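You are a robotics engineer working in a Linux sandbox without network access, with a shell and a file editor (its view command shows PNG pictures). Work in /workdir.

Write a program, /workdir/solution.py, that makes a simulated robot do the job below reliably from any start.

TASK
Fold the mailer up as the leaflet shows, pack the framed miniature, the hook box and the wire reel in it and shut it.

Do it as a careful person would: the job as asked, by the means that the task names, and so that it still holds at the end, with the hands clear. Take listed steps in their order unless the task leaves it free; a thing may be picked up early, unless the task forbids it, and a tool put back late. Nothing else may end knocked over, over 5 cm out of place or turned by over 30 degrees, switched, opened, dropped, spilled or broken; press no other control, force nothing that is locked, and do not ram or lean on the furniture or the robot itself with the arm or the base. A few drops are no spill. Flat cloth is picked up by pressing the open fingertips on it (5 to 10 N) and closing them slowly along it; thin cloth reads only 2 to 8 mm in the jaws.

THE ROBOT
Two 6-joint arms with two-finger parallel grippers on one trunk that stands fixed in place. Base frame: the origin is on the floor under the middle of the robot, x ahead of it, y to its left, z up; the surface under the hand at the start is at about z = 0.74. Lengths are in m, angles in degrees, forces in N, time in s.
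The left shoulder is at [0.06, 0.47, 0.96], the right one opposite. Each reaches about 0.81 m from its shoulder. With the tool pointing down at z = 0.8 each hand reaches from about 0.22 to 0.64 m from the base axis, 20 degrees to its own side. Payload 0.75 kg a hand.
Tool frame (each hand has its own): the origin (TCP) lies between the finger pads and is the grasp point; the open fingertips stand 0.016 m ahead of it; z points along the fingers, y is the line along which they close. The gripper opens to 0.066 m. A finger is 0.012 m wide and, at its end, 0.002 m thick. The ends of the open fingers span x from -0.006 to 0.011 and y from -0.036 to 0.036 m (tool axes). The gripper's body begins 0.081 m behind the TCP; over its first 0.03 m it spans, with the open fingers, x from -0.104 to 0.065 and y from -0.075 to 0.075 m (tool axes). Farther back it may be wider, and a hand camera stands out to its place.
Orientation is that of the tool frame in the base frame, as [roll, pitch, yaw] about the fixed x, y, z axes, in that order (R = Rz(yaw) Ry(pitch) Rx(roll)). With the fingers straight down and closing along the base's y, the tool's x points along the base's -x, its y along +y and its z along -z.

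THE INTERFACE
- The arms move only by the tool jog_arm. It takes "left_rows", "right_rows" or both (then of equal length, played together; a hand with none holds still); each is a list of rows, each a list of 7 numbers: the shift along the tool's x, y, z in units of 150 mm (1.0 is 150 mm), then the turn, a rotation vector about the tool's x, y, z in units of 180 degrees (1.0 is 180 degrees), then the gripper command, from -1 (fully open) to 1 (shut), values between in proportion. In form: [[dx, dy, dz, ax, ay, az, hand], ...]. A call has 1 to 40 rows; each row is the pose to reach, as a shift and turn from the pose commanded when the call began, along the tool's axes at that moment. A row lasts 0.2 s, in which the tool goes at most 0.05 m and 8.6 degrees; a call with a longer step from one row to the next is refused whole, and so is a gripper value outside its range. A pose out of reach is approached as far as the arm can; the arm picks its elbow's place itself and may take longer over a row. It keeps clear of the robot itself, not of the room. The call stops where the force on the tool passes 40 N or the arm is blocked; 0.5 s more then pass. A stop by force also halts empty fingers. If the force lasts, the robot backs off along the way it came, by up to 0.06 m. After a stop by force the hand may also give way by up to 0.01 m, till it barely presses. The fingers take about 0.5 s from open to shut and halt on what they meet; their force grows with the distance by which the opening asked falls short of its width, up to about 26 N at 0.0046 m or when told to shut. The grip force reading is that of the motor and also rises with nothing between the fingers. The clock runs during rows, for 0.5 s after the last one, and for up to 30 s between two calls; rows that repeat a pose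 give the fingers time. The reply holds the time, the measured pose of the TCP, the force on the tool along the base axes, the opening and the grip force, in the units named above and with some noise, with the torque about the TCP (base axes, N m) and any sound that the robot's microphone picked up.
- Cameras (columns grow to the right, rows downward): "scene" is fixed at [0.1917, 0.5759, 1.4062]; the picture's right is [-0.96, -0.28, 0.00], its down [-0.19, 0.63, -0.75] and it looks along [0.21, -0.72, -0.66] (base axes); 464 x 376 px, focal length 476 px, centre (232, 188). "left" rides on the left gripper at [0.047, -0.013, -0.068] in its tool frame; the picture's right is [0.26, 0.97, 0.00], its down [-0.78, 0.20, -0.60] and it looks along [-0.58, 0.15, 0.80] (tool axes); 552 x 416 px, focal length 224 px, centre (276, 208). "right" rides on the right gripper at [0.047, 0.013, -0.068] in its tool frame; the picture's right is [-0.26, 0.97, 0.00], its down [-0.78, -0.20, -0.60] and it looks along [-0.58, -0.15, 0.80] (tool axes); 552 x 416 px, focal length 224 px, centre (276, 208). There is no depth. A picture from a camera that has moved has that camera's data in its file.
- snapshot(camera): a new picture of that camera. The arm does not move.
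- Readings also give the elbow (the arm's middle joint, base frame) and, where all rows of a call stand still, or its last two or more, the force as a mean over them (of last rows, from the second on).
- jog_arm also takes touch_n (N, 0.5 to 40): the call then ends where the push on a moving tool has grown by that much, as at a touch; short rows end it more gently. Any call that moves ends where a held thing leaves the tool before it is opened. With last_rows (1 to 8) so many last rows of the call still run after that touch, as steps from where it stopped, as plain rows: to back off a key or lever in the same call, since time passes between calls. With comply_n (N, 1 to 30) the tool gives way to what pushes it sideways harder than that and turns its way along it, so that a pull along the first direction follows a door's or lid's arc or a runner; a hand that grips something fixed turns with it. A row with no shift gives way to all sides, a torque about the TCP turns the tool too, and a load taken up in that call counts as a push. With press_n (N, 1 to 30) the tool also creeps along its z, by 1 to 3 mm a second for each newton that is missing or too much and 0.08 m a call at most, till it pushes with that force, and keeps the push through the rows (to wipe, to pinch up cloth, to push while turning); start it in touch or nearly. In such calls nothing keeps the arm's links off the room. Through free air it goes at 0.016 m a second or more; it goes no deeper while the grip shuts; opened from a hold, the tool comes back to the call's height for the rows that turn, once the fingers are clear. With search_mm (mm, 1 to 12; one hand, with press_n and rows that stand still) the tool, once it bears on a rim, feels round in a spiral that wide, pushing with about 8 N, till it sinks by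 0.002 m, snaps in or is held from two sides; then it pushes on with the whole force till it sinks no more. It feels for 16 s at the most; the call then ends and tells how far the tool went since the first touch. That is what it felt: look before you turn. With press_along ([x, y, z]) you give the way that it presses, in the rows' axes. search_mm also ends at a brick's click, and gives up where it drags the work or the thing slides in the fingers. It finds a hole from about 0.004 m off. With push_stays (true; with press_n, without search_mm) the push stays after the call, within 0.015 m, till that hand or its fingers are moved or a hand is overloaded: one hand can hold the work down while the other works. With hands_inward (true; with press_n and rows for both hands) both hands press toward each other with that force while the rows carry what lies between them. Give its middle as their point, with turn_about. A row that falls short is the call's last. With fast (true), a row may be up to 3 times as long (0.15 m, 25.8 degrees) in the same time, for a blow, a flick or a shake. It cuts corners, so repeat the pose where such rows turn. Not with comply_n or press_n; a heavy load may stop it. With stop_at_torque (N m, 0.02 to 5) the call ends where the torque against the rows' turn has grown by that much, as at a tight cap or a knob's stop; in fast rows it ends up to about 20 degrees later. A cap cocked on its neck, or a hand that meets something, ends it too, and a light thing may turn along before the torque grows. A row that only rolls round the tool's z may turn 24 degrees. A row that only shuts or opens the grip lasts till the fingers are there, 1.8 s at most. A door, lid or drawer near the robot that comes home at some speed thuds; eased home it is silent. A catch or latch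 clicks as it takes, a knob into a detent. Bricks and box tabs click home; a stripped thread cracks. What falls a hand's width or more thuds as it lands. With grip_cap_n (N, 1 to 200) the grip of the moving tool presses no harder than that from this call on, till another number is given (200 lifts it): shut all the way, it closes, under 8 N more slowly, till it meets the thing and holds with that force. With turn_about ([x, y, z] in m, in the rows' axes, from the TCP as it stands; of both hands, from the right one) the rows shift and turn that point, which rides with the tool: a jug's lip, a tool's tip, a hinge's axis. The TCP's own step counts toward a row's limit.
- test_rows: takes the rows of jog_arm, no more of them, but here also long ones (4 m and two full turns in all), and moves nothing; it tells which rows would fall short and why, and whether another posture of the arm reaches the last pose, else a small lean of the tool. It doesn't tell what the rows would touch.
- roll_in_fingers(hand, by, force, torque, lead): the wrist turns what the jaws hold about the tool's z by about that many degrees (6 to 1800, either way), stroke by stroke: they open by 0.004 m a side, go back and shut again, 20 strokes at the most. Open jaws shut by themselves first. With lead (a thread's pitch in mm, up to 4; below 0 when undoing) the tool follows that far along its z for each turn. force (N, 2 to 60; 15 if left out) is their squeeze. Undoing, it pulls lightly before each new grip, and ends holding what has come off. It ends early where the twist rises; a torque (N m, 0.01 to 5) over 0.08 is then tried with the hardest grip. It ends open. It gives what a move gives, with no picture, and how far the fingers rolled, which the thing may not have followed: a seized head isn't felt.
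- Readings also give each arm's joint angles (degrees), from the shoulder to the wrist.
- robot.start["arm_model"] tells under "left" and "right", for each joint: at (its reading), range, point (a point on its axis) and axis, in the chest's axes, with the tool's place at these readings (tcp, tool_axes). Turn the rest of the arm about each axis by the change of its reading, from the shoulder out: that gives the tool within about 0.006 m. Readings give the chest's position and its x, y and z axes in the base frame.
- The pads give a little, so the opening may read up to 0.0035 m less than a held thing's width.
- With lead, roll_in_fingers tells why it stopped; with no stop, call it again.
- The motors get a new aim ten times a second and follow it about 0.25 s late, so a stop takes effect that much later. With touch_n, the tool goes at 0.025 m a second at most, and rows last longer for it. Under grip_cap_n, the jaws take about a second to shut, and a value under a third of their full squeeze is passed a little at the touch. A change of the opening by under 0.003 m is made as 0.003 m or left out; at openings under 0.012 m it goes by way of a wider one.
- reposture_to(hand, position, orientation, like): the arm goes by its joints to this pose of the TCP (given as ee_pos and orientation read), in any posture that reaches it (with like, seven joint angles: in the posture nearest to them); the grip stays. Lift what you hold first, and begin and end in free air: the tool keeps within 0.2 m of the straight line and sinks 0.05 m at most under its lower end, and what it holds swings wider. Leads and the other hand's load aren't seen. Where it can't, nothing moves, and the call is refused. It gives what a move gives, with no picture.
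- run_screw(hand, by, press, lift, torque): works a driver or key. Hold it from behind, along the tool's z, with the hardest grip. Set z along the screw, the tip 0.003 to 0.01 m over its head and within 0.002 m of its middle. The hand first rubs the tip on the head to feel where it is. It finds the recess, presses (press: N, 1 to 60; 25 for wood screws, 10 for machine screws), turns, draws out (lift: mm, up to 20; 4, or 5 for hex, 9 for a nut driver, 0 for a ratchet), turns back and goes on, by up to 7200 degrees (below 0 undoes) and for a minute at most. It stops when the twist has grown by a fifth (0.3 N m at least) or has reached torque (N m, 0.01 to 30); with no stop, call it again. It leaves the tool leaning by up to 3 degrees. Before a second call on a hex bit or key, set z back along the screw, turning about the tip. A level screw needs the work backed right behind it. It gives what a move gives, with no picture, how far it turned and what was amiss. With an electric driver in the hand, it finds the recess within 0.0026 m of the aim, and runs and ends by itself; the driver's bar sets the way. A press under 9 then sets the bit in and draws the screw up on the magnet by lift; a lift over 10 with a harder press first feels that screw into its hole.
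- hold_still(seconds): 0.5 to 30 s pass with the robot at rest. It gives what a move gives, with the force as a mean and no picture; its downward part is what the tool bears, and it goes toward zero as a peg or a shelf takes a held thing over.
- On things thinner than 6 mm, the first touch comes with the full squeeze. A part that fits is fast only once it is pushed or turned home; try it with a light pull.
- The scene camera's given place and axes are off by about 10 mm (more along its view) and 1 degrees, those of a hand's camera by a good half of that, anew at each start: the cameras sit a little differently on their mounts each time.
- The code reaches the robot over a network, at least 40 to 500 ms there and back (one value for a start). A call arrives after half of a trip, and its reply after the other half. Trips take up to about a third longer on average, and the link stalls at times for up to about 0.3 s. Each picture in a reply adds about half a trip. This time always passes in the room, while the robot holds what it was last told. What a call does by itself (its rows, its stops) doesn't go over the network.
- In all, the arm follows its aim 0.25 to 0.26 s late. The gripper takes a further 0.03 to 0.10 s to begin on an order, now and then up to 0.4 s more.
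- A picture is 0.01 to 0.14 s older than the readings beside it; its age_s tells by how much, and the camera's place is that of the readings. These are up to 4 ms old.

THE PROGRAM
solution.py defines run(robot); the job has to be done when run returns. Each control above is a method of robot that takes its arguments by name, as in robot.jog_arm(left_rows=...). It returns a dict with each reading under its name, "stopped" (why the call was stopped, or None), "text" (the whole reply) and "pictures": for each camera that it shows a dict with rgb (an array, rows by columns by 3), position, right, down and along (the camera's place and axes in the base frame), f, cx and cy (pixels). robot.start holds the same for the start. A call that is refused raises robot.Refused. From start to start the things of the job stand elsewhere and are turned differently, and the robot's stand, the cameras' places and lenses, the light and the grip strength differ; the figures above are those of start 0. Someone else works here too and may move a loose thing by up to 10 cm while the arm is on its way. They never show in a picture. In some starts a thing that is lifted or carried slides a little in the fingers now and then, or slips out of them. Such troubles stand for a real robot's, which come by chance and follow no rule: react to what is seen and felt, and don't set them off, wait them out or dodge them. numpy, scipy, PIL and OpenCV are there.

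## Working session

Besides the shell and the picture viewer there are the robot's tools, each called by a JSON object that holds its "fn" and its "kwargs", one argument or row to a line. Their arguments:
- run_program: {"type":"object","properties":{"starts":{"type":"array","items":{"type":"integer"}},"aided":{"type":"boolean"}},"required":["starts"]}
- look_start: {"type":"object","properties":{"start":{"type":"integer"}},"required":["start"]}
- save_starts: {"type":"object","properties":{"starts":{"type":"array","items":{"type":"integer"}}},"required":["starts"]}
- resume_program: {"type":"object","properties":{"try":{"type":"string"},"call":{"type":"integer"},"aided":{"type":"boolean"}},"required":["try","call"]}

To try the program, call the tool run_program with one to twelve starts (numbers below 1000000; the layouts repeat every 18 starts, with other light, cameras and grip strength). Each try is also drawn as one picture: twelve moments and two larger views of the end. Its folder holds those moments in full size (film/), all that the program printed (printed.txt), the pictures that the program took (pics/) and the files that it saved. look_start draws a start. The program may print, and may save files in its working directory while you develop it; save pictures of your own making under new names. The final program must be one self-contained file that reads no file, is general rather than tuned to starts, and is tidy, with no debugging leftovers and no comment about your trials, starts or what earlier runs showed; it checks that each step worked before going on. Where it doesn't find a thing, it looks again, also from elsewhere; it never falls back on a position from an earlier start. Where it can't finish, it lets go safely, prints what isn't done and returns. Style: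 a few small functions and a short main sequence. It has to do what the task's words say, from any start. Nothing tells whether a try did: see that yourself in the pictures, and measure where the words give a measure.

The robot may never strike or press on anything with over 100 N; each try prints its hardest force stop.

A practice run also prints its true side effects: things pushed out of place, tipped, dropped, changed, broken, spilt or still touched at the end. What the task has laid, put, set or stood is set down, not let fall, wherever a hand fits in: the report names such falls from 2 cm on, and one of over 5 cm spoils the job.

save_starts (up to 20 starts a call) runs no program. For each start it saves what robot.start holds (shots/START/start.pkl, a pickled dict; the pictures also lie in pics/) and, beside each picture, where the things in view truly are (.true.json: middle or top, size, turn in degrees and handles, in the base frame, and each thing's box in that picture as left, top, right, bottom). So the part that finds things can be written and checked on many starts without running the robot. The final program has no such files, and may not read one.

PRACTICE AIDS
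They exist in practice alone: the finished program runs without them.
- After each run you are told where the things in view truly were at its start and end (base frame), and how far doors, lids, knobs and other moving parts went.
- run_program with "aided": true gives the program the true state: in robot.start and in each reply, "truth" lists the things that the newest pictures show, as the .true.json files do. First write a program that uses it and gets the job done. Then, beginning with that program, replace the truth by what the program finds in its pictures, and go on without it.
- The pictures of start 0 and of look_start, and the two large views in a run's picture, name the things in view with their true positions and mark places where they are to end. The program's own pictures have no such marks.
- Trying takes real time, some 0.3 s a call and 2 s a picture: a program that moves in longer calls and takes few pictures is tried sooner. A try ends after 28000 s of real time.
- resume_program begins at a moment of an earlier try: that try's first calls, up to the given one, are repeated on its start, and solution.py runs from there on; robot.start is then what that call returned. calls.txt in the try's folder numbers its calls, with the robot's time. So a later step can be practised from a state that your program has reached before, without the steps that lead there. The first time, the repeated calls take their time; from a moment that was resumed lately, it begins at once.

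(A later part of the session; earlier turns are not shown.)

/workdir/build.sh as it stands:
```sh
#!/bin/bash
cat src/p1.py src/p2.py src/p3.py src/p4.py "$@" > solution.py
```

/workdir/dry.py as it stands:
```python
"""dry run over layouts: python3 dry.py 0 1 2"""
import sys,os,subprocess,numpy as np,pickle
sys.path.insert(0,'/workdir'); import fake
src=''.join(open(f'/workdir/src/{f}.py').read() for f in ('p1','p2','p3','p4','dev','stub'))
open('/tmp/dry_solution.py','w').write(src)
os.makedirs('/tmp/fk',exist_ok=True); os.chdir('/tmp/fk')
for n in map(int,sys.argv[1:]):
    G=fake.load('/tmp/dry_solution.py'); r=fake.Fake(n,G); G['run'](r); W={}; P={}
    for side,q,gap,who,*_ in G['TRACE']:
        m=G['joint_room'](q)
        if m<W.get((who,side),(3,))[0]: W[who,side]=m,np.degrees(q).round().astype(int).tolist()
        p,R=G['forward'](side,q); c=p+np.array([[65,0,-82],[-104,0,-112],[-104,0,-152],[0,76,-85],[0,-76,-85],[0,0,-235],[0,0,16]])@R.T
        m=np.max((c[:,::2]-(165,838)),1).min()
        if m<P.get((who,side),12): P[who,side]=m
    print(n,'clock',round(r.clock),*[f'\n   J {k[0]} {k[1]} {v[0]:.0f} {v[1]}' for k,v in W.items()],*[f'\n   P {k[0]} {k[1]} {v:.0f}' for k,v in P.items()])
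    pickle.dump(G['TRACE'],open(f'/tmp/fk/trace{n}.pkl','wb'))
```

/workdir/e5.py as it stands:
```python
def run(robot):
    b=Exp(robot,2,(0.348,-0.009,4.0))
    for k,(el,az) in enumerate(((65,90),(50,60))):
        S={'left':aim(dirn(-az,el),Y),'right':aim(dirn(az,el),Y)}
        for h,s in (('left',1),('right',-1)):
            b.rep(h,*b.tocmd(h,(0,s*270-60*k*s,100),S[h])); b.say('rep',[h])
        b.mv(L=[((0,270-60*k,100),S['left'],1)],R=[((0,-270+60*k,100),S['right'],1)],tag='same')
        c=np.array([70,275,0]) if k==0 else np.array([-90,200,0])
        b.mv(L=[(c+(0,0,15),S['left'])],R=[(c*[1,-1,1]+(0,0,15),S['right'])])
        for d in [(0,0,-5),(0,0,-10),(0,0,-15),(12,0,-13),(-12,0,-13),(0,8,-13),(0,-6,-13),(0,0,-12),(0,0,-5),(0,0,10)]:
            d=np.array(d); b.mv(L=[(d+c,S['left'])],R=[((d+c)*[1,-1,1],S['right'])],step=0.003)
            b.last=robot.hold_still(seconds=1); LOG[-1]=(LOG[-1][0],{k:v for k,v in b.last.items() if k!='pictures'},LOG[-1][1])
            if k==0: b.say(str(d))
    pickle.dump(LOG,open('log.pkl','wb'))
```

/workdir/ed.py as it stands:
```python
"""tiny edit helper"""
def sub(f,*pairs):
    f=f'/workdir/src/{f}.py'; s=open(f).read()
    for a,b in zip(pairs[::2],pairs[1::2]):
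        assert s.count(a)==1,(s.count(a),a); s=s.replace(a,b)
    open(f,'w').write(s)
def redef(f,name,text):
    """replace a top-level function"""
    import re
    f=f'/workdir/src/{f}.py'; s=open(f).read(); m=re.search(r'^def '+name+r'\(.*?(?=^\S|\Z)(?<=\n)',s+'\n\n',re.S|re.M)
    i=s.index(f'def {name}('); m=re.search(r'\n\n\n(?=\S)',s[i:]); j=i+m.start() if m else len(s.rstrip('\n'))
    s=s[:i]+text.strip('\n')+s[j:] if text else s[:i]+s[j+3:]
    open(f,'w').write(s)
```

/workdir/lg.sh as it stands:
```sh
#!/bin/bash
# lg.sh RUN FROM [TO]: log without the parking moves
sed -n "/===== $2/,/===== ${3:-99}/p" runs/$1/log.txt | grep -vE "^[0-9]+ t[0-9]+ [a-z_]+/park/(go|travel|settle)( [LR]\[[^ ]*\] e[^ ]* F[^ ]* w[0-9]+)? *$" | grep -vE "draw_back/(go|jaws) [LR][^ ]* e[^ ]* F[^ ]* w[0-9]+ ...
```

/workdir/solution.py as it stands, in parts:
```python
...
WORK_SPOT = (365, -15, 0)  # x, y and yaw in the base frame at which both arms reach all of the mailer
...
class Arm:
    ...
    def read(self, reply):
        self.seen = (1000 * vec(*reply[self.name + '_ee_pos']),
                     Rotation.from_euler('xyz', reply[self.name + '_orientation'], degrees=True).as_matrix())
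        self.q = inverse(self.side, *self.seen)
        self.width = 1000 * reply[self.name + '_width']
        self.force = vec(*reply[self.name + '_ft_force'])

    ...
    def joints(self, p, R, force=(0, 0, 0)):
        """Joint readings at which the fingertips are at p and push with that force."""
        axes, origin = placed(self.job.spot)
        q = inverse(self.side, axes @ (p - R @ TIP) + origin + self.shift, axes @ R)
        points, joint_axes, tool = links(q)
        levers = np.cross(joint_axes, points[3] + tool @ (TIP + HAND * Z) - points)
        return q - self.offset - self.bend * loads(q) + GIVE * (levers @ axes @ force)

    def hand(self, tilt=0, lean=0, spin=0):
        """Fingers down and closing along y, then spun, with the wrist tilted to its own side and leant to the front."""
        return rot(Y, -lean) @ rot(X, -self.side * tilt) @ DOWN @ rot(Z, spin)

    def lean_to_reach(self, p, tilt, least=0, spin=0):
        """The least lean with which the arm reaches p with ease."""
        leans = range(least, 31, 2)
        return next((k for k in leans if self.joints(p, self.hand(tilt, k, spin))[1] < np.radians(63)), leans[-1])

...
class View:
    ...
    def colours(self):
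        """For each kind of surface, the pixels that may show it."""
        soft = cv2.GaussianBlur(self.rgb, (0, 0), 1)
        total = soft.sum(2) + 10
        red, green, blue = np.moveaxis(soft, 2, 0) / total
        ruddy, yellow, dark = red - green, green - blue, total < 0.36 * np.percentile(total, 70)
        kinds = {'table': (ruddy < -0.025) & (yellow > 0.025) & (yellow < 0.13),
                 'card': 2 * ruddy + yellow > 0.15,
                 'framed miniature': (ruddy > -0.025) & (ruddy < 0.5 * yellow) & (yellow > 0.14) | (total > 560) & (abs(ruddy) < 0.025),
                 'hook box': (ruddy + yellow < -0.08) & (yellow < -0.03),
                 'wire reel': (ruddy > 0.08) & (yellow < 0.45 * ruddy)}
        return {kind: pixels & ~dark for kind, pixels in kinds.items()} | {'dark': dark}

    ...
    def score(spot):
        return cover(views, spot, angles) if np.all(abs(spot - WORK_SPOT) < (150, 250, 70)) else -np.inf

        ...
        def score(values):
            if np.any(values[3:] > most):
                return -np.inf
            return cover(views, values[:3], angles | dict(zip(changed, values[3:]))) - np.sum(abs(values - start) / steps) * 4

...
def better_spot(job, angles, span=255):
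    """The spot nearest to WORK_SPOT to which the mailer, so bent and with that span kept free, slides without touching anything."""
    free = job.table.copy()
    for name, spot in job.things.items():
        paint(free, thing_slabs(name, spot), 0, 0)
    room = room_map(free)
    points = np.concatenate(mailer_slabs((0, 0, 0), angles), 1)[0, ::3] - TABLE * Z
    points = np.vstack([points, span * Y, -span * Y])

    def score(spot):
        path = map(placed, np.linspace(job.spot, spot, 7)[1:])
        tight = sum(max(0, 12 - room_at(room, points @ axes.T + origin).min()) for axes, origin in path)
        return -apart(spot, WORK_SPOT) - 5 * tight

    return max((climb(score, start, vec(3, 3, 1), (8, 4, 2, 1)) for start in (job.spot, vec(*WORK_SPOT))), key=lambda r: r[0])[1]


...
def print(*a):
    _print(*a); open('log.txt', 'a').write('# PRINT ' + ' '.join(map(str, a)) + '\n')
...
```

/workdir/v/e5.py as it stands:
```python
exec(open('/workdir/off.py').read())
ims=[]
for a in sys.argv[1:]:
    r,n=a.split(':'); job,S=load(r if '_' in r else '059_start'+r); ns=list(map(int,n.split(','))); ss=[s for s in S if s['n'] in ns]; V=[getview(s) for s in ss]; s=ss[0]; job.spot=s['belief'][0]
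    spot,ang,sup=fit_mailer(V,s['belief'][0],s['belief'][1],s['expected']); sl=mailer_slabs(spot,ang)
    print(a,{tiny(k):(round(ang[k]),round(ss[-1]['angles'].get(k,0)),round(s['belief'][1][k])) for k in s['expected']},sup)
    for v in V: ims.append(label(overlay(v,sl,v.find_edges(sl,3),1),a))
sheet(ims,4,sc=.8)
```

```bash
cd /workdir; W=200 ./lg.sh 081_start269 4 | head -24; W=170 ./lg.sh 080_start267 4 5 | grep -v snap | sed -n '8,60p';  W=170 ./lg.sh 080_start271 2 3 | grep -v snap
```

```text
# ===== 4 raise the front wall
258 snap/wait Rbe=89 back=45 front=20 Lbe=92 M[-3,-2,0,1,0] F[74,312,123,8,0] H[322,-372,-19,8,0] W[286,-274,-62,8,0]
259 more_views/snap 
# look err [-0.4  0.6 -0.1] 
261 press/go L[27,28,13] e[-1,0,-2] F[0,-1,1] w0 
262 press/go L[27,27,2] e[-1,-1,-1] F[3,-4,20] w0 
264 more_views/snap 
# look err [-0.5  0.6  0.9] 
266 fold_front_wall/go R[-88,-63,13] e[0,-1,1] F[0,1,1] w66 
267 over_bend/go R[-12,-56,33] e[-7,6,4] F[-9,-8,12] w15 Lfe=-8 Rfe=-8 front=140
268 over_bend/wait L[27,28,2] e[-1,0,-1] F[3,-3,20] w0 R[-11,-56,31] e[-6,6,3] F[-8,-5,10] w15 Lfe=-16 Rfe=-16 front=142
269 over_bend/go R[-45,-62,54] e[-1,0,0] F[-2,-4,0] w51 Lfe=-4 Rfe=-4 front=83
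273 more_views/snap 
276 more_views/snap 
# look err [-1.3  0.1  0.1] 
280 more_views/snap 
# look err [-1.6  0.1  0.2] 
282 lift_flap/go R[-2,-211,12] e[0,-3,-1] F[-1,0,3] w66 
283 lift_flap/go R[-4,-200,5] e[-2,1,-1] F[-4,-7,3] w66 
284 lift_flap/go R[-4,-201,5] e[-2,0,-1] F[3,4,14] w65 
285 lift_flap/go R[-4,-200,5] e[-2,1,-1] F[-2,-8,0] w66 
286 lift_flap/go R[-4,-200,5] e[-2,2,0] F[-3,-9,-4] w66 
287 lift_flap/go R[-6,-167,54] e[-4,-1,-6] F[-2,-5,2] w66 Rt=37 Ri=15 Ro=6 Rfe=-6
288 lift_flap/wait L[27,28,2] e[-2,1,-1] F[2,-1,20] w0 
262 over_bend/wait L[26,31,3] e[-1,1,0] F[2,-1,20] w0 R[-9,-59,32] e[-4,3,3] F[-7,-4,8] w15 Lfe=-15 front=142 Rfe=-15
263 over_bend/go R[-44,-62,54] e[-1,0,1] F[-2,-2,1] w50 Lfe=-1 front=83 Rfe=-1
# look err [-0.2 -0.2  0.3] 
# look err [ 0.  -0.2  0.3] 
276 lift_flap/go R[-4,-209,14] e[-2,-1,1] F[0,1,2] w66 
277 lift_flap/go R[-4,-201,4] e[-2,0,-1] F[-3,-7,4] w66 
278 lift_flap/go R[-4,-202,4] e[-2,-1,-1] F[2,3,8] w65 
279 lift_flap/go R[-4,-201,4] e[-2,0,-1] F[-2,-6,-2] w66 
280 lift_flap/go R[-4,-201,4] e[-2,1,-1] F[-4,-9,-3] w66 
281 lift_flap/go R[-4,-171,59] e[-2,-5,-2] F[-2,-6,3] w66 Ri=36 Rt=24
282 lift_flap/wait L[26,32,3] e[-1,1,0] F[1,-1,21] w0 
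283 lift_flap/go R[-3,-216,21] e[-1,-2,0] F[1,0,2] w66 Ri=16 Rt=8
# look err [0.2 0.3 0.5] 
# look err [0.2 0.7 0.5] 
293 press/go R[-2,-26,15] e[-2,-1,0] F[0,0,3] w0 
294 press/go R[-2,-25,3] e[-2,0,0] F[3,5,17] w0 
# look err [0.3 0.9 0.4] 
298 lift_flap/go L[-3,210,12] e[-1,2,-1] F[0,-1,2] w65 
299 lift_flap/go L[-3,207,5] e[-1,5,0] F[-5,8,4] w66 
300 lift_flap/go L[-3,205,5] e[-1,4,-1] F[-1,1,17] w65 
301 lift_flap/go L[-3,199,6] e[-1,-2,1] F[-5,11,1] w66 
302 lift_flap/go L[-2,199,7] e[0,-3,2] F[-2,9,-3] w66 
303 lift_flap/go L[-9,164,54] e[-7,-2,-7] F[-3,3,1] w65 
304 lift_flap/wait R[-2,-27,3] e[-2,-2,0] F[1,1,19] w0 
305 lift_flap/go L[-2,214,22] e[0,1,0] F[0,-1,2] w65 
# look err [1.2 0.5 0.2] 
311 lift_flap/go L[-4,211,12] e[-2,3,-1] F[0,-1,2] w65 
312 lift_flap/go L[-3,204,5] e[-1,2,0] F[-7,12,13] w66 
313 lift_flap/go L[-3,204,5] e[-1,2,0] F[-2,0,16] w65 
314 lift_flap/go L[-3,200,6] e[-1,-2,0] F[-1,9,1] w66 
315 lift_flap/go L[-3,200,6] e[-1,-2,1] F[-2,10,-2] w66 
316 lift_flap/go L[-2,175,54] e[0,9,-6] F[-7,13,8] w66 Lt=11 Li=42
317 lift_flap/wait R[-2,-26,3] e[-2,-3,0] F[3,0,20] w0 Lt=8 Li=47
318 lift_flap/go L[-2,215,21] e[0,2,0] F[2,-1,1] w65 Lt=2 Li=22
# look err [ 1.4  0.2 -0. ] 
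# state Lt=2 Li=22 Lbe=93 front=83 Ri=16 back=46 Rt=8 Rbe=90 spot [364.5 -65.8  -1.9] cpu 2
# ===== 5 fold the front ears
# ===== 2 fold the back ears
# look err [ 0.   0.3 -0. ] 
118 press/go R[-3,-28,12] e[-1,-3,-3] F[-1,-1,2] w0 
119 press/go R[-3,-26,3] e[-1,-1,0] F[1,1,18] w0 
# look err [ 0.1  0.1 -0.2] 
123 lift_flap/go L[77,124,12] e[-1,2,-3] F[-1,2,1] w66 
124 lift_flap/go L[78,116,6] e[-1,1,0] F[-6,11,8] w66 
125 lift_flap/go L[78,117,6] e[-1,2,0] F[1,-1,14] w66 
126 lift_flap/go L[77,116,6] e[-1,1,0] F[-5,11,2] w66 
127 lift_flap/go L[79,114,9] e[1,-1,3] F[-3,10,-2] w66 Lbe=4 M[-2,0,-1,1,0]
128 lift_flap/go L[58,77,27] e[-21,-27,-10] F[-5,4,1] w66 
129 lift_flap/wait R[-3,-27,2] e[-1,-2,-1] F[2,0,19] w0 
130 lift_flap/go L[77,129,20] e[0,2,-2] F[0,-1,2] w66 
131 fold_back_ear/go L[78,119,19] e[1,7,-3] F[-9,5,2] w66 Lbe=2
132 over_bend/go L[78,54,21] e[0,1,0] F[-8,7,3] w30 Lbe=4
133 over_bend/wait L[79,53,21] e[1,0,0] F[-5,4,1] w30 R[-3,-27,2] e[-1,-3,-1] F[1,-2,20] w0 
134 over_bend/go L[76,85,47] e[1,2,-1] F[10,-5,-3] w62 
# look err [ 0.2  0.9 -0.2] 
140 lift_flap/go L[78,124,13] e[0,1,-2] F[2,0,2] w66 
141 lift_flap/go L[78,117,6] e[0,1,0] F[-7,10,10] w66 
142 lift_flap/go L[78,116,6] e[-1,1,0] F[5,-4,15] w66 
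143 lift_flap/go L[78,116,6] e[0,1,0] F[9,3,4] w66 
144 lift_flap/go L[78,116,7] e[0,0,1] F[1,8,-2] w66 
145 lift_flap/go L[78,109,28] e[0,5,-9] F[0,8,2] w66 Lbe=31
146 lift_flap/wait R[-3,-27,2] e[-1,-3,-1] F[1,-2,21] w0 
147 lift_flap/go L[75,129,19] e[-1,2,-2] F[0,2,2] w66 Lbe=13
148 fold_back_ear/go L[77,115,19] e[1,3,-2] F[-9,4,2] w66 
149 over_bend/go L[82,56,22] e[3,3,1] F[-7,6,3] w30 Lbe=156
150 over_bend/wait L[82,55,21] e[3,2,0] F[-4,4,2] w30 R[-3,-27,2] e[-1,-3,-1] F[2,-2,20] w0 
151 over_bend/go L[76,86,46] e[0,3,-2] F[9,-4,-2] w62 Lbe=93
# look err [-0.   0.1 -0.4] 
# look err [-0.4  0.  -0.3] 
161 press/go L[-4,26,12] e[-2,1,-3] F[-3,2,1] w0 
162 press/go L[-2,25,3] e[0,0,0] F[5,-3,18] w0 
# look err [ 0.1 -0.5 -0.3] 
166 lift_flap/go R[79,-124,12] e[-1,-1,-1] F[-1,0,1] w66 
167 lift_flap/go R[78,-116,4] e[-2,-1,-1] F[-2,-9,5] w66 
168 lift_flap/go R[78,-116,4] e[-2,-1,-1] F[2,4,12] w66 
169 lift_flap/go R[78,-116,4] e[-2,0,-1] F[-1,-8,-1] w66 
170 lift_flap/go R[80,-113,6] e[0,2,1] F[0,-10,-3] w66 Rbe=2 M[-2,3,1,1,0]
171 lift_flap/go R[75,-96,36] e[-5,8,0] F[0,1,-4] w66 Rbe=10
172 lift_flap/wait L[-2,27,3] e[-1,2,0] F[2,0,22] w0 
173 lift_flap/go R[79,-129,18] e[-1,-2,-2] F[0,1,2] w66 
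174 fold_back_ear/go R[80,-113,20] e[0,-1,0] F[-3,-4,1] w66 
175 over_bend/go R[81,-53,22] e[1,0,1] F[-3,-3,3] w30 Rbe=152
176 over_bend/wait L[-2,27,3] e[-1,2,0] F[1,1,20] w0 R[81,-52,22] e[1,1,1] F[-1,-2,3] w30 
177 over_bend/go R[81,-84,47] e[1,-1,-2] F[3,3,-3] w61 Rbe=90
# look err [ 0.   0.6 -0.2] 
# state Rbe=90 Lbe=92 spot [ 357.5 -106.6  -20. ] cpu 1
# ===== 3 start the front and back walls
```

```bash
cd /workdir && ./build.sh && python3 -m pyflakes solution.py 2>&1 | head; python3 - <<'E'
import ast,re
s=open('/workdir/solution.py').read(); t=ast.parse(s)
names=[n.name for n in ast.walk(t) if isinstance(n,(ast.FunctionDef,ast.ClassDef))]+[x.id for n in t.body if isinstance(n,ast.Assign) for tg in n.targets for x in ast.walk(tg) if isinstance(x,ast.Name)]
print('unused',[n for n in set(names) if len(re.findall(r'\b'+n+r'\b',s))<2])
for f in ast.walk(t):
    if isinstance(f,ast.FunctionDef):
        used={x.id for x in ast.walk(f) if isinstance(x,ast.Name) and isinstance(x.ctx,ast.Load)}
        st={x.id for x in ast.walk(f) if isinstance(x,ast.Name) and isinstance(x.ctx,ast.Store)}|{a.arg for a in f.args.args}
        u=st-used-{'_','self'}
        if u: print(f.name,u)
print(len(s.splitlines()),max(map(len,s.splitlines())))
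print(sorted(((f.end_lineno-f.lineno+1,f.name) for f in ast.walk(t) if isinstance(f,ast.FunctionDef)),reverse=True)[:8])
E
grep -n "#" solution.py | grep -v -- "-----"; grep -nE "truth|open\(|pickle|start [0-9]|trial|debug" solution.py; grep -n "lean_to_reach(" solution.py | cut -c1-150; awk 'length>130 {print FNR": "length}' solution.py
```

```text
python3.13: No module named pyflakes
unused ['run']
1675 136
[(27, 'shut_lid'), (27, 'play'), (27, 'make_panels'), (27, 'find_edges'), (26, 'survey'), (25, 'carry'), (23, 'find_fingertips'), (22, 'spot_thing')]
18:WORK_SPOT = (365, -15, 0)  # x, y and yaw in the base frame at which both arms reach all of the mailer
105:# How much is unknown: joint offsets, bend for each N m, shoulder shift, camera shift and turn, edge blur.
669:    dark[:, dark.shape[1] // 2] = 0  # the gripper's rail may join the fingers
722:# A thing is gripped across its y. The lean keeps the hand clear of lid and front wall at the thing's place in the box.
877:    # The fingertip keeps its hold only if it sits right down in the corner between the edge and the table.
1551:        job.angles['front'] = min(job.angles['front'], 86)  # seen edge-on, the wall may seem to lean inward
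535:                trial = score(values + move)
536:                if trial > best:
537:                    best, values, moved = trial, values + move, True
226:    def lean_to_reach(self, p, tilt, least=0, spin=0):
330:        self.travel(home, self.hand(24, self.lean_to_reach(home, 24, 4)), OPEN)
830:    press(arm, p, arm.hand(tilt, arm.lean_to_reach(p, tilt, lean)), 17)
870:        out, lean = vec(0, *polar(1, angle) * (s, 1)), arm.lean_to_reach(hinge + s * Y * (0.8 * radius - 33), tilt)
894:    leans = [arm.lean_to_reach(hinge + vec(0, y * s, z), tilt) for y, z, tilt in ((5, 0, 32), (-50, 20, 20))]
962:    press(arm, p, arm.hand(0, arm.lean_to_reach(p, 0)), 7, OPEN)
970:    lean = arm.lean_to_reach(ear_grasp(arm, back, 0)[0], 0, -14)
1037:    R = arm.hand(8, arm.lean_to_reach(vec(-35, 70 * s, 36), 8, 2))
1058:    lean = arm.lean_to_reach(vec(-2, 200 * s, 20), 30)
1107:    lean = arm.lean_to_reach(vec(-2, 170 * arm.side, 60), 20, 12)
1126:    R = arm.hand(45, arm.lean_to_reach(p, 45, 10))
1516:    if any(arm.lean_to_reach(vec(80, 105 * arm.side, 0), 15) > 22 for arm in job.arms):
452: 136
935: 132
```

```bash
cd /workdir && export OMP_NUM_THREADS=1 && cat > v/ed82.py <<'E'
from ed import *
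sub('p1', "def lean_to_reach(self, p, tilt, least=0, spin=0):", "def lean_to_reach(self, p, tilt, least=0):",
    "self.joints(p, self.hand(tilt, k, spin))[1]", "self.joints(p, self.hand(tilt, k))[1]")
sub('p2', """        kinds = {'table': (ruddy < -0.025) & (yellow > 0.025) & (yellow < 0.13),""",
"""        white = (total > 560) & (abs(ruddy) < 0.025)
        kinds = {'table': (ruddy < -0.025) & (yellow > 0.025) & (yellow < 0.13),""",
"(yellow > 0.14) | (total > 560) & (abs(ruddy) < 0.025),", "(yellow > 0.14) | white,",
"trial = score(values + move)", "nearby = score(values + move)", "if trial > best:", "if nearby > best:", "moved = trial, values", "moved = nearby, values")
sub('p3', '"""The spot nearest to WORK_SPOT to which the mailer, so bent and with that span kept free, slides without touching anything."""',
 '"""The spot nearest to WORK_SPOT to which the mailer, so bent and with that span kept free, slides untouched."""')
E
PYTHONPATH=. python3 v/ed82.py && python3 dry.py 7 2>&1 | tail -3 && python3 v/e5.py 079_start178:383 && ./build.sh && python3 -c "import ast;ast.parse(open('solution.py').read())" && tail -12 solution.py && rm -rf src_082 && cp -r src src_082 && cp solution.py v/final_082.py
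```

```text
7 clock 1681
079_start178:383 {'Rfe': (92, 89, 0)} 181
            return True
        except Exception as trouble:
            print(trouble)
            hands_off(job)
    return False


def run(robot):
    job, to_do = Job(robot), list(STEPS)
    while to_do and attempt(job, STEPS[to_do[0]]):
        to_do.pop(0)
    print('Not done: ' + ', '.join(to_do) if to_do else 'The mailer is folded, packed and shut.')
```

{"fn": "run_program", "kwargs": {
  "starts": [1000,1001,1002,1003,1004,1005,1006,1007,1008,1009,1010,1011]
}}

```text
start 1000: the program ran to its end; ended at 1795 s after 815 calls; force stops 2, the hardest at 40 N; side effects: none; picture: runs/082_start1000/film.png
truly, at the start (base frame, m): mailer middle [0.311, -0.074, 0.741], turned -112.0 degrees; framed miniature middle [0.548, 0.225, 0.748], turned -102.0 degrees; mailer inside top [0.315, -0.076, 0.743], turned -112.0 degrees; hook box middle [0.452, -0.336, 0.748], turned -164.0 degrees; wire reel middle [0.354, -0.363, 0.748], turned -69.0 degrees; mailer left outer wall middle [0.361, 0.051, 0.741], turned to -0.0 degrees (shut 90.0, open 0.0); mailer left wall top middle [0.374, 0.083, 0.741], turned to 0.0 degrees (shut 90.0, open 0.0); mailer left back ear middle [0.435, 0.01, 0.741], turned to 0.0 degrees (shut 90.0, open 0.0); mailer left front ear middle [0.279, 0.072, 0.741], turned to -0.0 degrees (shut 90.0, open 0.0); mailer left inner wall middle [0.387, 0.115, 0.741], turned to 0.0 degrees (shut 90.0, open 0.0); mailer back wall middle [0.391, -0.106, 0.741], turned to -0.0 degrees (shut 90.0, open 0.0); mailer front wall middle [0.232, -0.043, 0.741], turned to -0.0 degrees (shut 90.0, open 0.0); mailer left lid wing middle [0.511, -0.03, 0.741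], turned to 0.0 degrees (shut 90.0, open 0.0); mailer lid middle [0.469, -0.137, 0.741], turned to -0.0 degrees (shut 90.0, open 0.0); mailer right lid wing middle [0.426, -0.244, 0.741], turned to 0.0 degrees (shut 90.0, open 0.0); mailer right outer wall middle [0.261, -0.2, 0.741], turned to -0.0 degrees (shut 90.0, open 0.0)
truly, at the end (base frame, m): mailer middle [0.363, -0.018, 0.741], turned -91.0 degrees; framed miniature middle [0.368, 0.016, 0.751], turned 1.0 degrees; mailer inside top [0.367, -0.018, 0.743], turned -91.0 degrees; hook box middle [0.39, -0.056, 0.751], turned -90.0 degrees; wire reel middle [0.348, -0.057, 0.751], turned -70.0 degrees; mailer right wall top middle [0.361, -0.118, 0.805], turned to 80.5 degrees (shut 90.0, open 0.0); mailer left wall top middle [0.364, 0.082, 0.805], turned to 81.2 degrees (shut 90.0, open 0.0); mailer right outer wall middle [0.361, -0.122, 0.773], turned to 89.6 degrees (shut 90.0, open 0.0); mailer left outer wall middle [0.364, 0.085, 0.773], turned to 89.6 degrees (shut 90.0, open 0.0); mailer right inner wall middle [0.361, -0.115, 0.775], turned to 98.8 degrees (shut 90.0, open 0.0); mailer left inner wall middle [0.364, 0.078, 0.775], turned to 98.1 degrees (shut 90.0, open 0.0); mailer left lid wing middle [0.365, 0.071, 0.779], turned to 95.6 degrees (shut 90.0, open 0.0); mailer right lid wing middle [0.363, -0.107, 0.779], turned to 97.7 degrees (shut 90.0, open 0.0); mailer right back ear middle [0.391, -0.119, 0.771], turned to 89.5 degrees (shut 90.0, open 0.0); mailer lid middle [0.363, -0.018, 0.802], turned to 91.5 degrees (shut 90.0, open 0.0); mailer front wall middle [0.308, -0.018, 0.773], turned to 89.4 degrees (shut 90.0, open 0.0)
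truly, parts that move: mailer left outer wall turns from 90 (shut) to 0 (open) degrees: -0 at the start, -0.1 to 91.6 on the way, 89.6 at the end; mailer left wall top turns from 90 (shut) to 0 (open) degrees: 0 at the start, -0.1 to 89.6 on the way, 81.2 at the end; mailer left back ear turns from 90 (shut) to 0 (open) degrees: 0 at the start, 0 to 156.9 on the way, 90.1 at the end; mailer left front ear turns from 90 (shut) to 0 (open) degrees: -0 at the start, -13.1 to 153.6 on the way, 89.5 at the end; mailer left inner wall turns from 90 (shut) to 0 (open) degrees: 0 at the start, -0.1 to 107.6 on the way, 98.1 at the end; mailer back wall turns from 90 (shut) to 0 (open) degrees: -0 at the start, -0 to 92.5 on the way, 91 at the end; mailer front wall turns from 90 (shut) to 0 (open) degrees: -0 at the start, -0 to 141.2 on the way, 89.4 at the end; mailer left lid wing turns from 90 (shut) to 0 (open) degrees: 0 at the start, 0 to 162.5 on the way, 95.6 at the end
the left arm was stopped: stopped in row 4 (right hand): the force on the tool passed its limit at 40 N (the readings are from after the stop); the commanded pose is now the measured one
the right arm was stopped: stopped in row 1 (right hand): the held thing left the tool; the commanded pose is now the measured one
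the right arm was stopped: stopped in row 22 (right hand): the force on the tool passed its limit at 40 N (the readings are from after the stop); the commanded pose is now the measured one
The mailer is folded, packed and shut.

start 1001: the program ran to its end; ended at 1537 s after 759 calls; force stops 0; side effects: none; picture: runs/082_start1001/film.png
truly, at the start (base frame, m): mailer middle [0.376, 0.04, 0.741], turned -100.0 degrees; framed miniature middle [0.559, 0.278, 0.748], turned -90.0 degrees; mailer inside top [0.38, 0.039, 0.743], turned -100.0 degrees; hook box middle [0.418, -0.303, 0.748], turned 45.0 degrees; wire reel middle [0.321, -0.324, 0.748], turned -10.0 degrees; mailer right inner wall middle [0.341, -0.161, 0.741], turned to 0.0 degrees (shut 90.0, open 0.0); mailer right wall top middle [0.347, -0.127, 0.741], turned to 0.0 degrees (shut 90.0, open 0.0); mailer right outer wall middle [0.353, -0.093, 0.741], turned to -0.0 degrees (shut 90.0, open 0.0); mailer right back ear middle [0.438, -0.096, 0.741], turned to 0.0 degrees (shut 90.0, open 0.0); mailer right front ear middle [0.272, -0.067, 0.741], turned to -0.0 degrees (shut 90.0, open 0.0); mailer front wall middle [0.292, 0.055, 0.741], turned to 0.0 degrees (shut 90.0, open 0.0); mailer left front ear middle [0.315, 0.176, 0.741], turned to -0.0 degrees (shut 90.0, open 0.0); mailer right lid wing middle [0.523, -0.103, 0.741], turned to 0.0 degrees (shut 90.0, open 0.0); mailer left outer wall middle [0.4, 0.173, 0.741], turned to -0.0 degrees (shut 90.0, open 0.0); mailer left wall top middle [0.406, 0.207, 0.741], turned to 0.0 degrees (shut 90.0, open 0.0); mailer back wall middle [0.461, 0.025, 0.741], turned to -0.0 degrees (shut 90.0, open 0.0)
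truly, at the end (base frame, m): mailer middle [0.377, -0.029, 0.741], turned -94.0 degrees; framed miniature middle [0.379, 0.006, 0.751], turned 176.0 degrees; mailer inside top [0.381, -0.029, 0.743], turned -94.0 degrees; hook box middle [0.406, -0.069, 0.751], turned 87.0 degrees; wire reel middle [0.359, -0.07, 0.751], turned -10.0 degrees; mailer left wall top middle [0.383, 0.071, 0.805], turned to 79.8 degrees (shut 90.0, open 0.0); mailer right wall top middle [0.37, -0.129, 0.805], turned to 88.4 degrees (shut 90.0, open 0.0); mailer left outer wall middle [0.384, 0.074, 0.773], turned to 89.6 degrees (shut 90.0, open 0.0); mailer left inner wall middle [0.383, 0.067, 0.775], turned to 99.5 degrees (shut 90.0, open 0.0); mailer right outer wall middle [0.37, -0.132, 0.773], turned to 89.6 degrees (shut 90.0, open 0.0); mailer left lid wing middle [0.384, 0.059, 0.779], turned to 98.5 degrees (shut 90.0, open 0.0); mailer right inner wall middle [0.37, -0.125, 0.774], turned to 90.9 degrees (shut 90.0, open 0.0); mailer right lid wing middle [0.372, -0.117, 0.779], turned to 98.7 degrees (shut 90.0, open 0.0); mailer right back ear middle [0.399, -0.131, 0.771], turned to 89.5 degrees (shut 90.0, open 0.0); mailer lid middle [0.377, -0.029, 0.802], turned to 91.5 degrees (shut 90.0, open 0.0); mailer front wall middle [0.322, -0.025, 0.773], turned to 89.3 degrees (shut 90.0, open 0.0)
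truly, parts that move: mailer right inner wall turns from 90 (shut) to 0 (open) degrees: 0 at the start, 0 to 111.4 on the way, 90.9 at the end; mailer right wall top turns from 90 (shut) to 0 (open) degrees: 0 at the start, 0 to 91.1 on the way, 88.4 at the end; mailer right outer wall turns from 90 (shut) to 0 (open) degrees: -0 at the start, -0.1 to 90.4 on the way, 89.6 at the end; mailer right back ear turns from 90 (shut) to 0 (open) degrees: 0 at the start, 0 to 154.5 on the way, 89.5 at the end; mailer right front ear turns from 90 (shut) to 0 (open) degrees: -0 at the start, -12.7 to 148.6 on the way, 89.5 at the end; mailer front wall turns from 90 (shut) to 0 (open) degrees: 0 at the start, 0 to 141.1 on the way, 89.3 at the end; mailer left front ear turns from 90 (shut) to 0 (open) degrees: -0 at the start, -12.7 to 149.2 on the way, 89.5 at the end; mailer right lid wing turns from 90 (shut) to 0 (open) degrees: 0 at the start, 0 to 167.7 on the way, 98.7 at the end
The mailer is folded, packed and shut.

start 1002: the program ran to its end; ended at 1520 s after 794 calls; force stops 0; side effects: none; picture: runs/082_start1002/film.png
truly, at the start (base frame, m): mailer middle [0.364, 0.034, 0.741], turned -95.0 degrees; framed miniature middle [0.494, 0.285, 0.748], turned -132.0 degrees; mailer inside top [0.368, 0.033, 0.743], turned -95.0 degrees; hook box middle [0.426, -0.427, 0.748], turned 130.0 degrees; wire reel middle [0.395, -0.274, 0.748], turned -78.0 degrees; mailer right inner wall middle [0.345, -0.17, 0.741], turned to 0.0 degrees (shut 90.0, open 0.0); mailer right wall top middle [0.348, -0.135, 0.741], turned to 0.0 degrees (shut 90.0, open 0.0); mailer left front ear middle [0.292, 0.165, 0.741], turned to -0.0 degrees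 (shut 90.0, open 0.0); mailer left outer wall middle [0.376, 0.168, 0.741], turned to -0.0 degrees (shut 90.0, open 0.0); mailer right outer wall middle [0.351, -0.101, 0.741], turned to -0.0 degrees (shut 90.0, open 0.0); mailer left wall top middle [0.38, 0.203, 0.741], turned to 0.0 degrees (shut 90.0, open 0.0); mailer front wall middle [0.279, 0.042, 0.741], turned to 0.0 degrees (shut 90.0, open 0.0); mailer right back ear middle [0.436, -0.097, 0.741], turned to 0.0 degrees (shut 90.0, open 0.0); mailer left inner wall middle [0.383, 0.237, 0.741], turned to 0.0 degrees (shut 90.0, open 0.0); mailer left back ear middle [0.459, 0.149, 0.741], turned to 0.0 degrees (shut 90.0, open 0.0); mailer right front ear middle [0.268, -0.082, 0.741], turned to -0.0 degrees (shut 90.0, open 0.0)
truly, at the end (base frame, m): mailer middle [0.378, -0.017, 0.741], turned -91.0 degrees; framed miniature middle [0.382, 0.019, 0.751], turned 179.0 degrees; mailer inside top [0.382, -0.017, 0.743], turned -91.0 degrees; hook box middle [0.41, -0.05, 0.751], turned -91.0 degrees; wire reel middle [0.362, -0.056, 0.751], turned -78.0 degrees; mailer right wall top middle [0.376, -0.117, 0.805], turned to 82.4 degrees (shut 90.0, open 0.0); mailer left wall top middle [0.379, 0.083, 0.805], turned to 80.9 degrees (shut 90.0, open 0.0); mailer right outer wall middle [0.376, -0.12, 0.773], turned to 89.6 degrees (shut 90.0, open 0.0); mailer left outer wall middle [0.379, 0.087, 0.773], turned to 89.6 degrees (shut 90.0, open 0.0); mailer left inner wall middle [0.379, 0.08, 0.775], turned to 98.3 degrees (shut 90.0, open 0.0); mailer right inner wall middle [0.376, -0.113, 0.774], turned to 96.9 degrees (shut 90.0, open 0.0); mailer left lid wing middle [0.38, 0.074, 0.779], turned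 to 93.2 degrees (shut 90.0, open 0.0); mailer right lid wing middle [0.377, -0.106, 0.779], turned to 96.1 degrees (shut 90.0, open 0.0); mailer lid middle [0.378, -0.017, 0.802], turned to 91.5 degrees (shut 90.0, open 0.0); mailer front wall middle [0.323, -0.016, 0.773], turned to 89.3 degrees (shut 90.0, open 0.0); mailer tuck flap middle [0.326, -0.016, 0.772], turned to 88.1 degrees (shut 90.0, open 0.0)
truly, parts that move: mailer right inner wall turns from 90 (shut) to 0 (open) degrees: 0 at the start, 0 to 108.6 on the way, 96.9 at the end; mailer right wall top turns from 90 (shut) to 0 (open) degrees: 0 at the start, -0.1 to 98.1 on the way, 82.4 at the end; mailer left front ear turns from 90 (shut) to 0 (open) degrees: -0 at the start, -15.7 to 156 on the way, 89.5 at the end; mailer left outer wall turns from 90 (shut) to 0 (open) degrees: -0 at the start, -0.1 to 91.9 on the way, 89.6 at the end; mailer right outer wall turns from 90 (shut) to 0 (open) degrees: -0 at the start, -0.1 to 90.4 on the way, 89.6 at the end; mailer left wall top turns from 90 (shut) to 0 (open) degrees: 0 at the start, 0 to 88.9 on the way, 80.9 at the end; mailer front wall turns from 90 (shut) to 0 (open) degrees: 0 at the start, 0 to 142.3 on the way, 89.3 at the end; mailer right back ear turns from 90 (shut) to 0 (open) degrees: 0 at the start, 0 to 155.8 on the way, 89.5 at the end
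the right arm was stopped: stopped in row 6 (right hand): the held thing left the tool; the commanded pose is now the measured one
The mailer is folded, packed and shut.

start 1003: the program ran to its end; ended at 1704 s after 788 calls; force stops 0; side effects: none; picture: runs/082_start1003/film.png
truly, at the start (base frame, m): mailer middle [0.373, -0.07, 0.741], turned -112.0 degrees; framed miniature middle [0.577, 0.225, 0.748], turned 132.0 degrees; mailer inside top [0.377, -0.071, 0.743], turned -112.0 degrees; hook box middle [0.41, -0.302, 0.748], turned 94.0 degrees; wire reel middle [0.27, -0.367, 0.748], turned -136.0 degrees; mailer left front ear middle [0.342, 0.076, 0.741], turned to -0.0 degrees (shut 90.0, open 0.0); mailer left outer wall middle [0.424, 0.055, 0.741], turned to -0.0 degrees (shut 90.0, open 0.0); mailer front wall middle [0.294, -0.038, 0.741], turned to 0.0 degrees (shut 90.0, open 0.0); mailer left wall top middle [0.438, 0.087, 0.741], turned to 0.0 degrees (shut 90.0, open 0.0); mailer left inner wall middle [0.451, 0.119, 0.741], turned to 0.0 degrees (shut 90.0, open 0.0); mailer left back ear middle [0.498, 0.013, 0.741], turned to 0.0 degrees (shut 90.0, open 0.0); mailer back wall middle [0.452, -0.103, 0.741], turned to -0.0 degrees (shut 90.0, open 0.0); mailer right wall top middle [0.308, -0.227, 0.741], turned to 0.0 degrees (shut 90.0, open 0.0); mailer right outer wall middle [0.322, -0.195, 0.741], turned to -0.0 degrees (shut 90.0, open 0.0); mailer right inner wall middle [0.295, -0.259, 0.741], turned to 0.0 degrees (shut 90.0, open 0.0); mailer right back ear middle [0.404, -0.216, 0.741], turned to 0.0 degrees (shut 90.0, open 0.0)
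truly, at the end (base frame, m): mailer middle [0.362, -0.015, 0.741], turned -90.0 degrees; framed miniature middle [0.368, 0.018, 0.751], turned -180.0 degrees; mailer inside top [0.366, -0.015, 0.743], turned -90.0 degrees; hook box middle [0.394, -0.051, 0.751], turned 90.0 degrees; wire reel middle [0.345, -0.055, 0.751], turned -69.0 degrees; mailer left wall top middle [0.362, 0.085, 0.805], turned to 79.6 degrees (shut 90.0, open 0.0); mailer right wall top middle [0.361, -0.115, 0.805], turned to 79.9 degrees (shut 90.0, open 0.0); mailer left outer wall middle [0.362, 0.088, 0.773], turned to 89.7 degrees (shut 90.0, open 0.0); mailer right outer wall middle [0.361, -0.119, 0.773], turned to 89.6 degrees (shut 90.0, open 0.0); mailer left inner wall middle [0.362, 0.081, 0.775], turned to 99.7 degrees (shut 90.0, open 0.0); mailer left lid wing middle [0.363, 0.075, 0.779], turned to 94.8 degrees (shut 90.0, open 0.0); mailer right inner wall middle [0.361, -0.111, 0.775], turned to 99.3 degrees (shut 90.0, open 0.0); mailer right lid wing middle [0.362, -0.105, 0.779], turned to 94.1 degrees (shut 90.0, open 0.0); mailer right back ear middle [0.391, -0.115, 0.771], turned to 89.5 degrees (shut 90.0, open 0.0); mailer lid middle [0.362, -0.015, 0.802], turned to 91.5 degrees (shut 90.0, open 0.0); mailer front wall middle [0.307, -0.015, 0.773], turned to 89.4 degrees (shut 90.0, open 0.0)
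truly, parts that move: mailer left front ear turns from 90 (shut) to 0 (open) degrees: -0 at the start, -14.9 to 153.8 on the way, 89.5 at the end; mailer left outer wall turns from 90 (shut) to 0 (open) degrees: -0 at the start, -0.1 to 91.6 on the way, 89.7 at the end; mailer front wall turns from 90 (shut) to 0 (open) degrees: 0 at the start, 0 to 142.1 on the way, 89.4 at the end; mailer left wall top turns from 90 (shut) to 0 (open) degrees: 0 at the start, -0.1 to 85.1 on the way, 79.6 at the end; mailer left inner wall turns from 90 (shut) to 0 (open) degrees: 0 at the start, -0.2 to 105.4 on the way, 99.7 at the end; mailer left back ear turns from 90 (shut) to 0 (open) degrees: 0 at the start, 0 to 154.6 on the way, 89.5 at the end; mailer back wall turns from 90 (shut) to 0 (open) degrees: -0 at the start, -0 to 92.5 on the way, 91 at the end; mailer right wall top turns from 90 (shut) to 0 (open) degrees: 0 at the start, -0.1 to 86.6 on the way, 79.9 at the end
The mailer is folded, packed and shut.

start 1004: the program ran to its end; ended at 1844 s after 872 calls; force stops 0; side effects: none; picture: runs/082_start1004/film.png
truly, at the start (base frame, m): mailer middle [0.412, -0.097, 0.741], turned -129.0 degrees; framed miniature middle [0.705, 0.265, 0.748], turned 75.0 degrees; mailer inside top [0.415, -0.099, 0.743], turned -129.0 degrees; hook box middle [0.404, -0.448, 0.748], turned 110.0 degrees; wire reel middle [0.568, -0.389, 0.748], turned 67.0 degrees; mailer left front ear middle [0.424, 0.053, 0.741], turned to -0.0 degrees (shut 90.0, open 0.0); mailer front wall middle [0.346, -0.043, 0.741], turned to 0.0 degrees (shut 90.0, open 0.0); mailer left outer wall middle [0.496, 0.009, 0.741], turned to -0.0 degrees (shut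 90.0, open 0.0); mailer left wall top middle [0.518, 0.036, 0.741], turned to 0.0 degrees (shut 90.0, open 0.0); mailer right wall top middle [0.306, -0.229, 0.741], turned to 0.0 degrees (shut 90.0, open 0.0); mailer right outer wall middle [0.328, -0.202, 0.741], turned to -0.0 degrees (shut 90.0, open 0.0); mailer right back ear middle [0.401, -0.246, 0.741], turned to 0.0 degrees (shut 90.0, open 0.0); mailer left inner wall middle [0.54, 0.063, 0.741], turned to 0.0 degrees (shut 90.0, open 0.0); mailer right inner wall middle [0.285, -0.256, 0.741], turned to 0.0 degrees (shut 90.0, open 0.0); mailer right front ear middle [0.269, -0.141, 0.741], turned to -0.0 degrees (shut 90.0, open 0.0); mailer right lid wing middle [0.473, -0.292, 0.741], turned to 0.0 degrees (shut 90.0, open 0.0)
truly, at the end (base frame, m): mailer middle [0.366, -0.012, 0.741], turned -89.0 degrees; framed miniature middle [0.369, 0.024, 0.751], turned 1.0 degrees; mailer inside top [0.37, -0.012, 0.743], turned -89.0 degrees; hook box middle [0.4, -0.048, 0.751], turned -89.0 degrees; wire reel middle [0.349, -0.053, 0.751], turned 91.0 degrees; mailer right wall top middle [0.368, -0.112, 0.805], turned to 79.6 degrees (shut 90.0, open 0.0); mailer left wall top middle [0.365, 0.089, 0.805], turned to 82.6 degrees (shut 90.0, open 0.0); mailer right outer wall middle [0.368, -0.115, 0.773], turned to 89.6 degrees (shut 90.0, open 0.0); mailer left outer wall middle [0.365, 0.092, 0.773], turned to 89.6 degrees (shut 90.0, open 0.0); mailer right inner wall middle [0.368, -0.108, 0.775], turned to 99.6 degrees (shut 90.0, open 0.0); mailer right lid wing middle [0.369, -0.1, 0.779], turned to 98.4 degrees (shut 90.0, open 0.0); mailer left inner wall middle [0.365, 0.085, 0.774], turned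 to 96.7 degrees (shut 90.0, open 0.0); mailer left lid wing middle [0.366, 0.077, 0.779], turned to 98.1 degrees (shut 90.0, open 0.0); mailer right back ear middle [0.397, -0.111, 0.771], turned to 89.5 degrees (shut 90.0, open 0.0); mailer lid middle [0.367, -0.012, 0.802], turned to 91.4 degrees (shut 90.0, open 0.0); mailer front wall middle [0.312, -0.012, 0.773], turned to 89.3 degrees (shut 90.0, open 0.0)
truly, parts that move: mailer left front ear turns from 90 (shut) to 0 (open) degrees: -0 at the start, -16.3 to 152.7 on the way, 89.5 at the end; mailer front wall turns from 90 (shut) to 0 (open) degrees: 0 at the start, 0 to 142.4 on the way, 89.3 at the end; mailer left outer wall turns from 90 (shut) to 0 (open) degrees: -0 at the start, -0.1 to 90.4 on the way, 89.6 at the end; mailer left wall top turns from 90 (shut) to 0 (open) degrees: 0 at the start, -0.1 to 91.9 on the way, 82.6 at the end; mailer right wall top turns from 90 (shut) to 0 (open) degrees: 0 at the start, -0.2 to 86.5 on the way, 79.6 at the end; mailer right outer wall turns from 90 (shut) to 0 (open) degrees: -0 at the start, -0.1 to 90.9 on the way, 89.6 at the end; mailer right back ear turns from 90 (shut) to 0 (open) degrees: 0 at the start, 0 to 160.4 on the way, 89.5 at the end; mailer left inner wall turns from 90 (shut) to 0 (open) degrees: 0 at the start, -0.1 to 111.8 on the way, 96.7 at the end
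the right arm does not reach
the right arm does not reach
The mailer is folded, packed and shut.

start 1005: the program ran to its end; ended at 1576 s after 820 calls; force stops 0; side effects: none; picture: runs/082_start1005/film.png
truly, at the start (base frame, m): mailer middle [0.335, -0.147, 0.741], turned -87.0 degrees; framed miniature middle [0.483, 0.092, 0.748], turned -121.0 degrees; mailer inside top [0.339, -0.147, 0.743], turned -87.0 degrees; hook box middle [0.387, -0.427, 0.748], turned 168.0 degrees; wire reel middle [0.491, -0.365, 0.748], turned -72.0 degrees; mailer left wall top middle [0.327, 0.022, 0.741], turned to 0.0 degrees (shut 90.0, open 0.0); mailer left outer wall middle [0.329, -0.012, 0.741], turned to -0.0 degrees (shut 90.0, open 0.0); mailer left inner wall middle [0.325, 0.057, 0.741], turned to 0.0 degrees (shut 90.0, open 0.0); mailer left front ear middle [0.245, -0.028, 0.741], turned to -0.0 degrees (shut 90.0, open 0.0); mailer left back ear middle [0.413, -0.02, 0.741], turned to 0.0 degrees (shut 90.0, open 0.0); mailer right inner wall middle [0.345, -0.351, 0.741], turned to 0.0 degrees (shut 90.0, open 0.0); mailer right wall top middle [0.343, -0.317, 0.741], turned to 0.0 degrees (shut 90.0, open 0.0); mailer right outer wall middle [0.341, -0.282, 0.741], turned to -0.0 degrees (shut 90.0, open 0.0); mailer front wall middle [0.25, -0.151, 0.741], turned to 0.0 degrees (shut 90.0, open 0.0); mailer right back ear middle [0.425, -0.267, 0.741], turned to 0.0 degrees (shut 90.0, open 0.0); mailer right front ear middle [0.257, -0.275, 0.741], turned to -0.0 degrees (shut 90.0, open 0.0)
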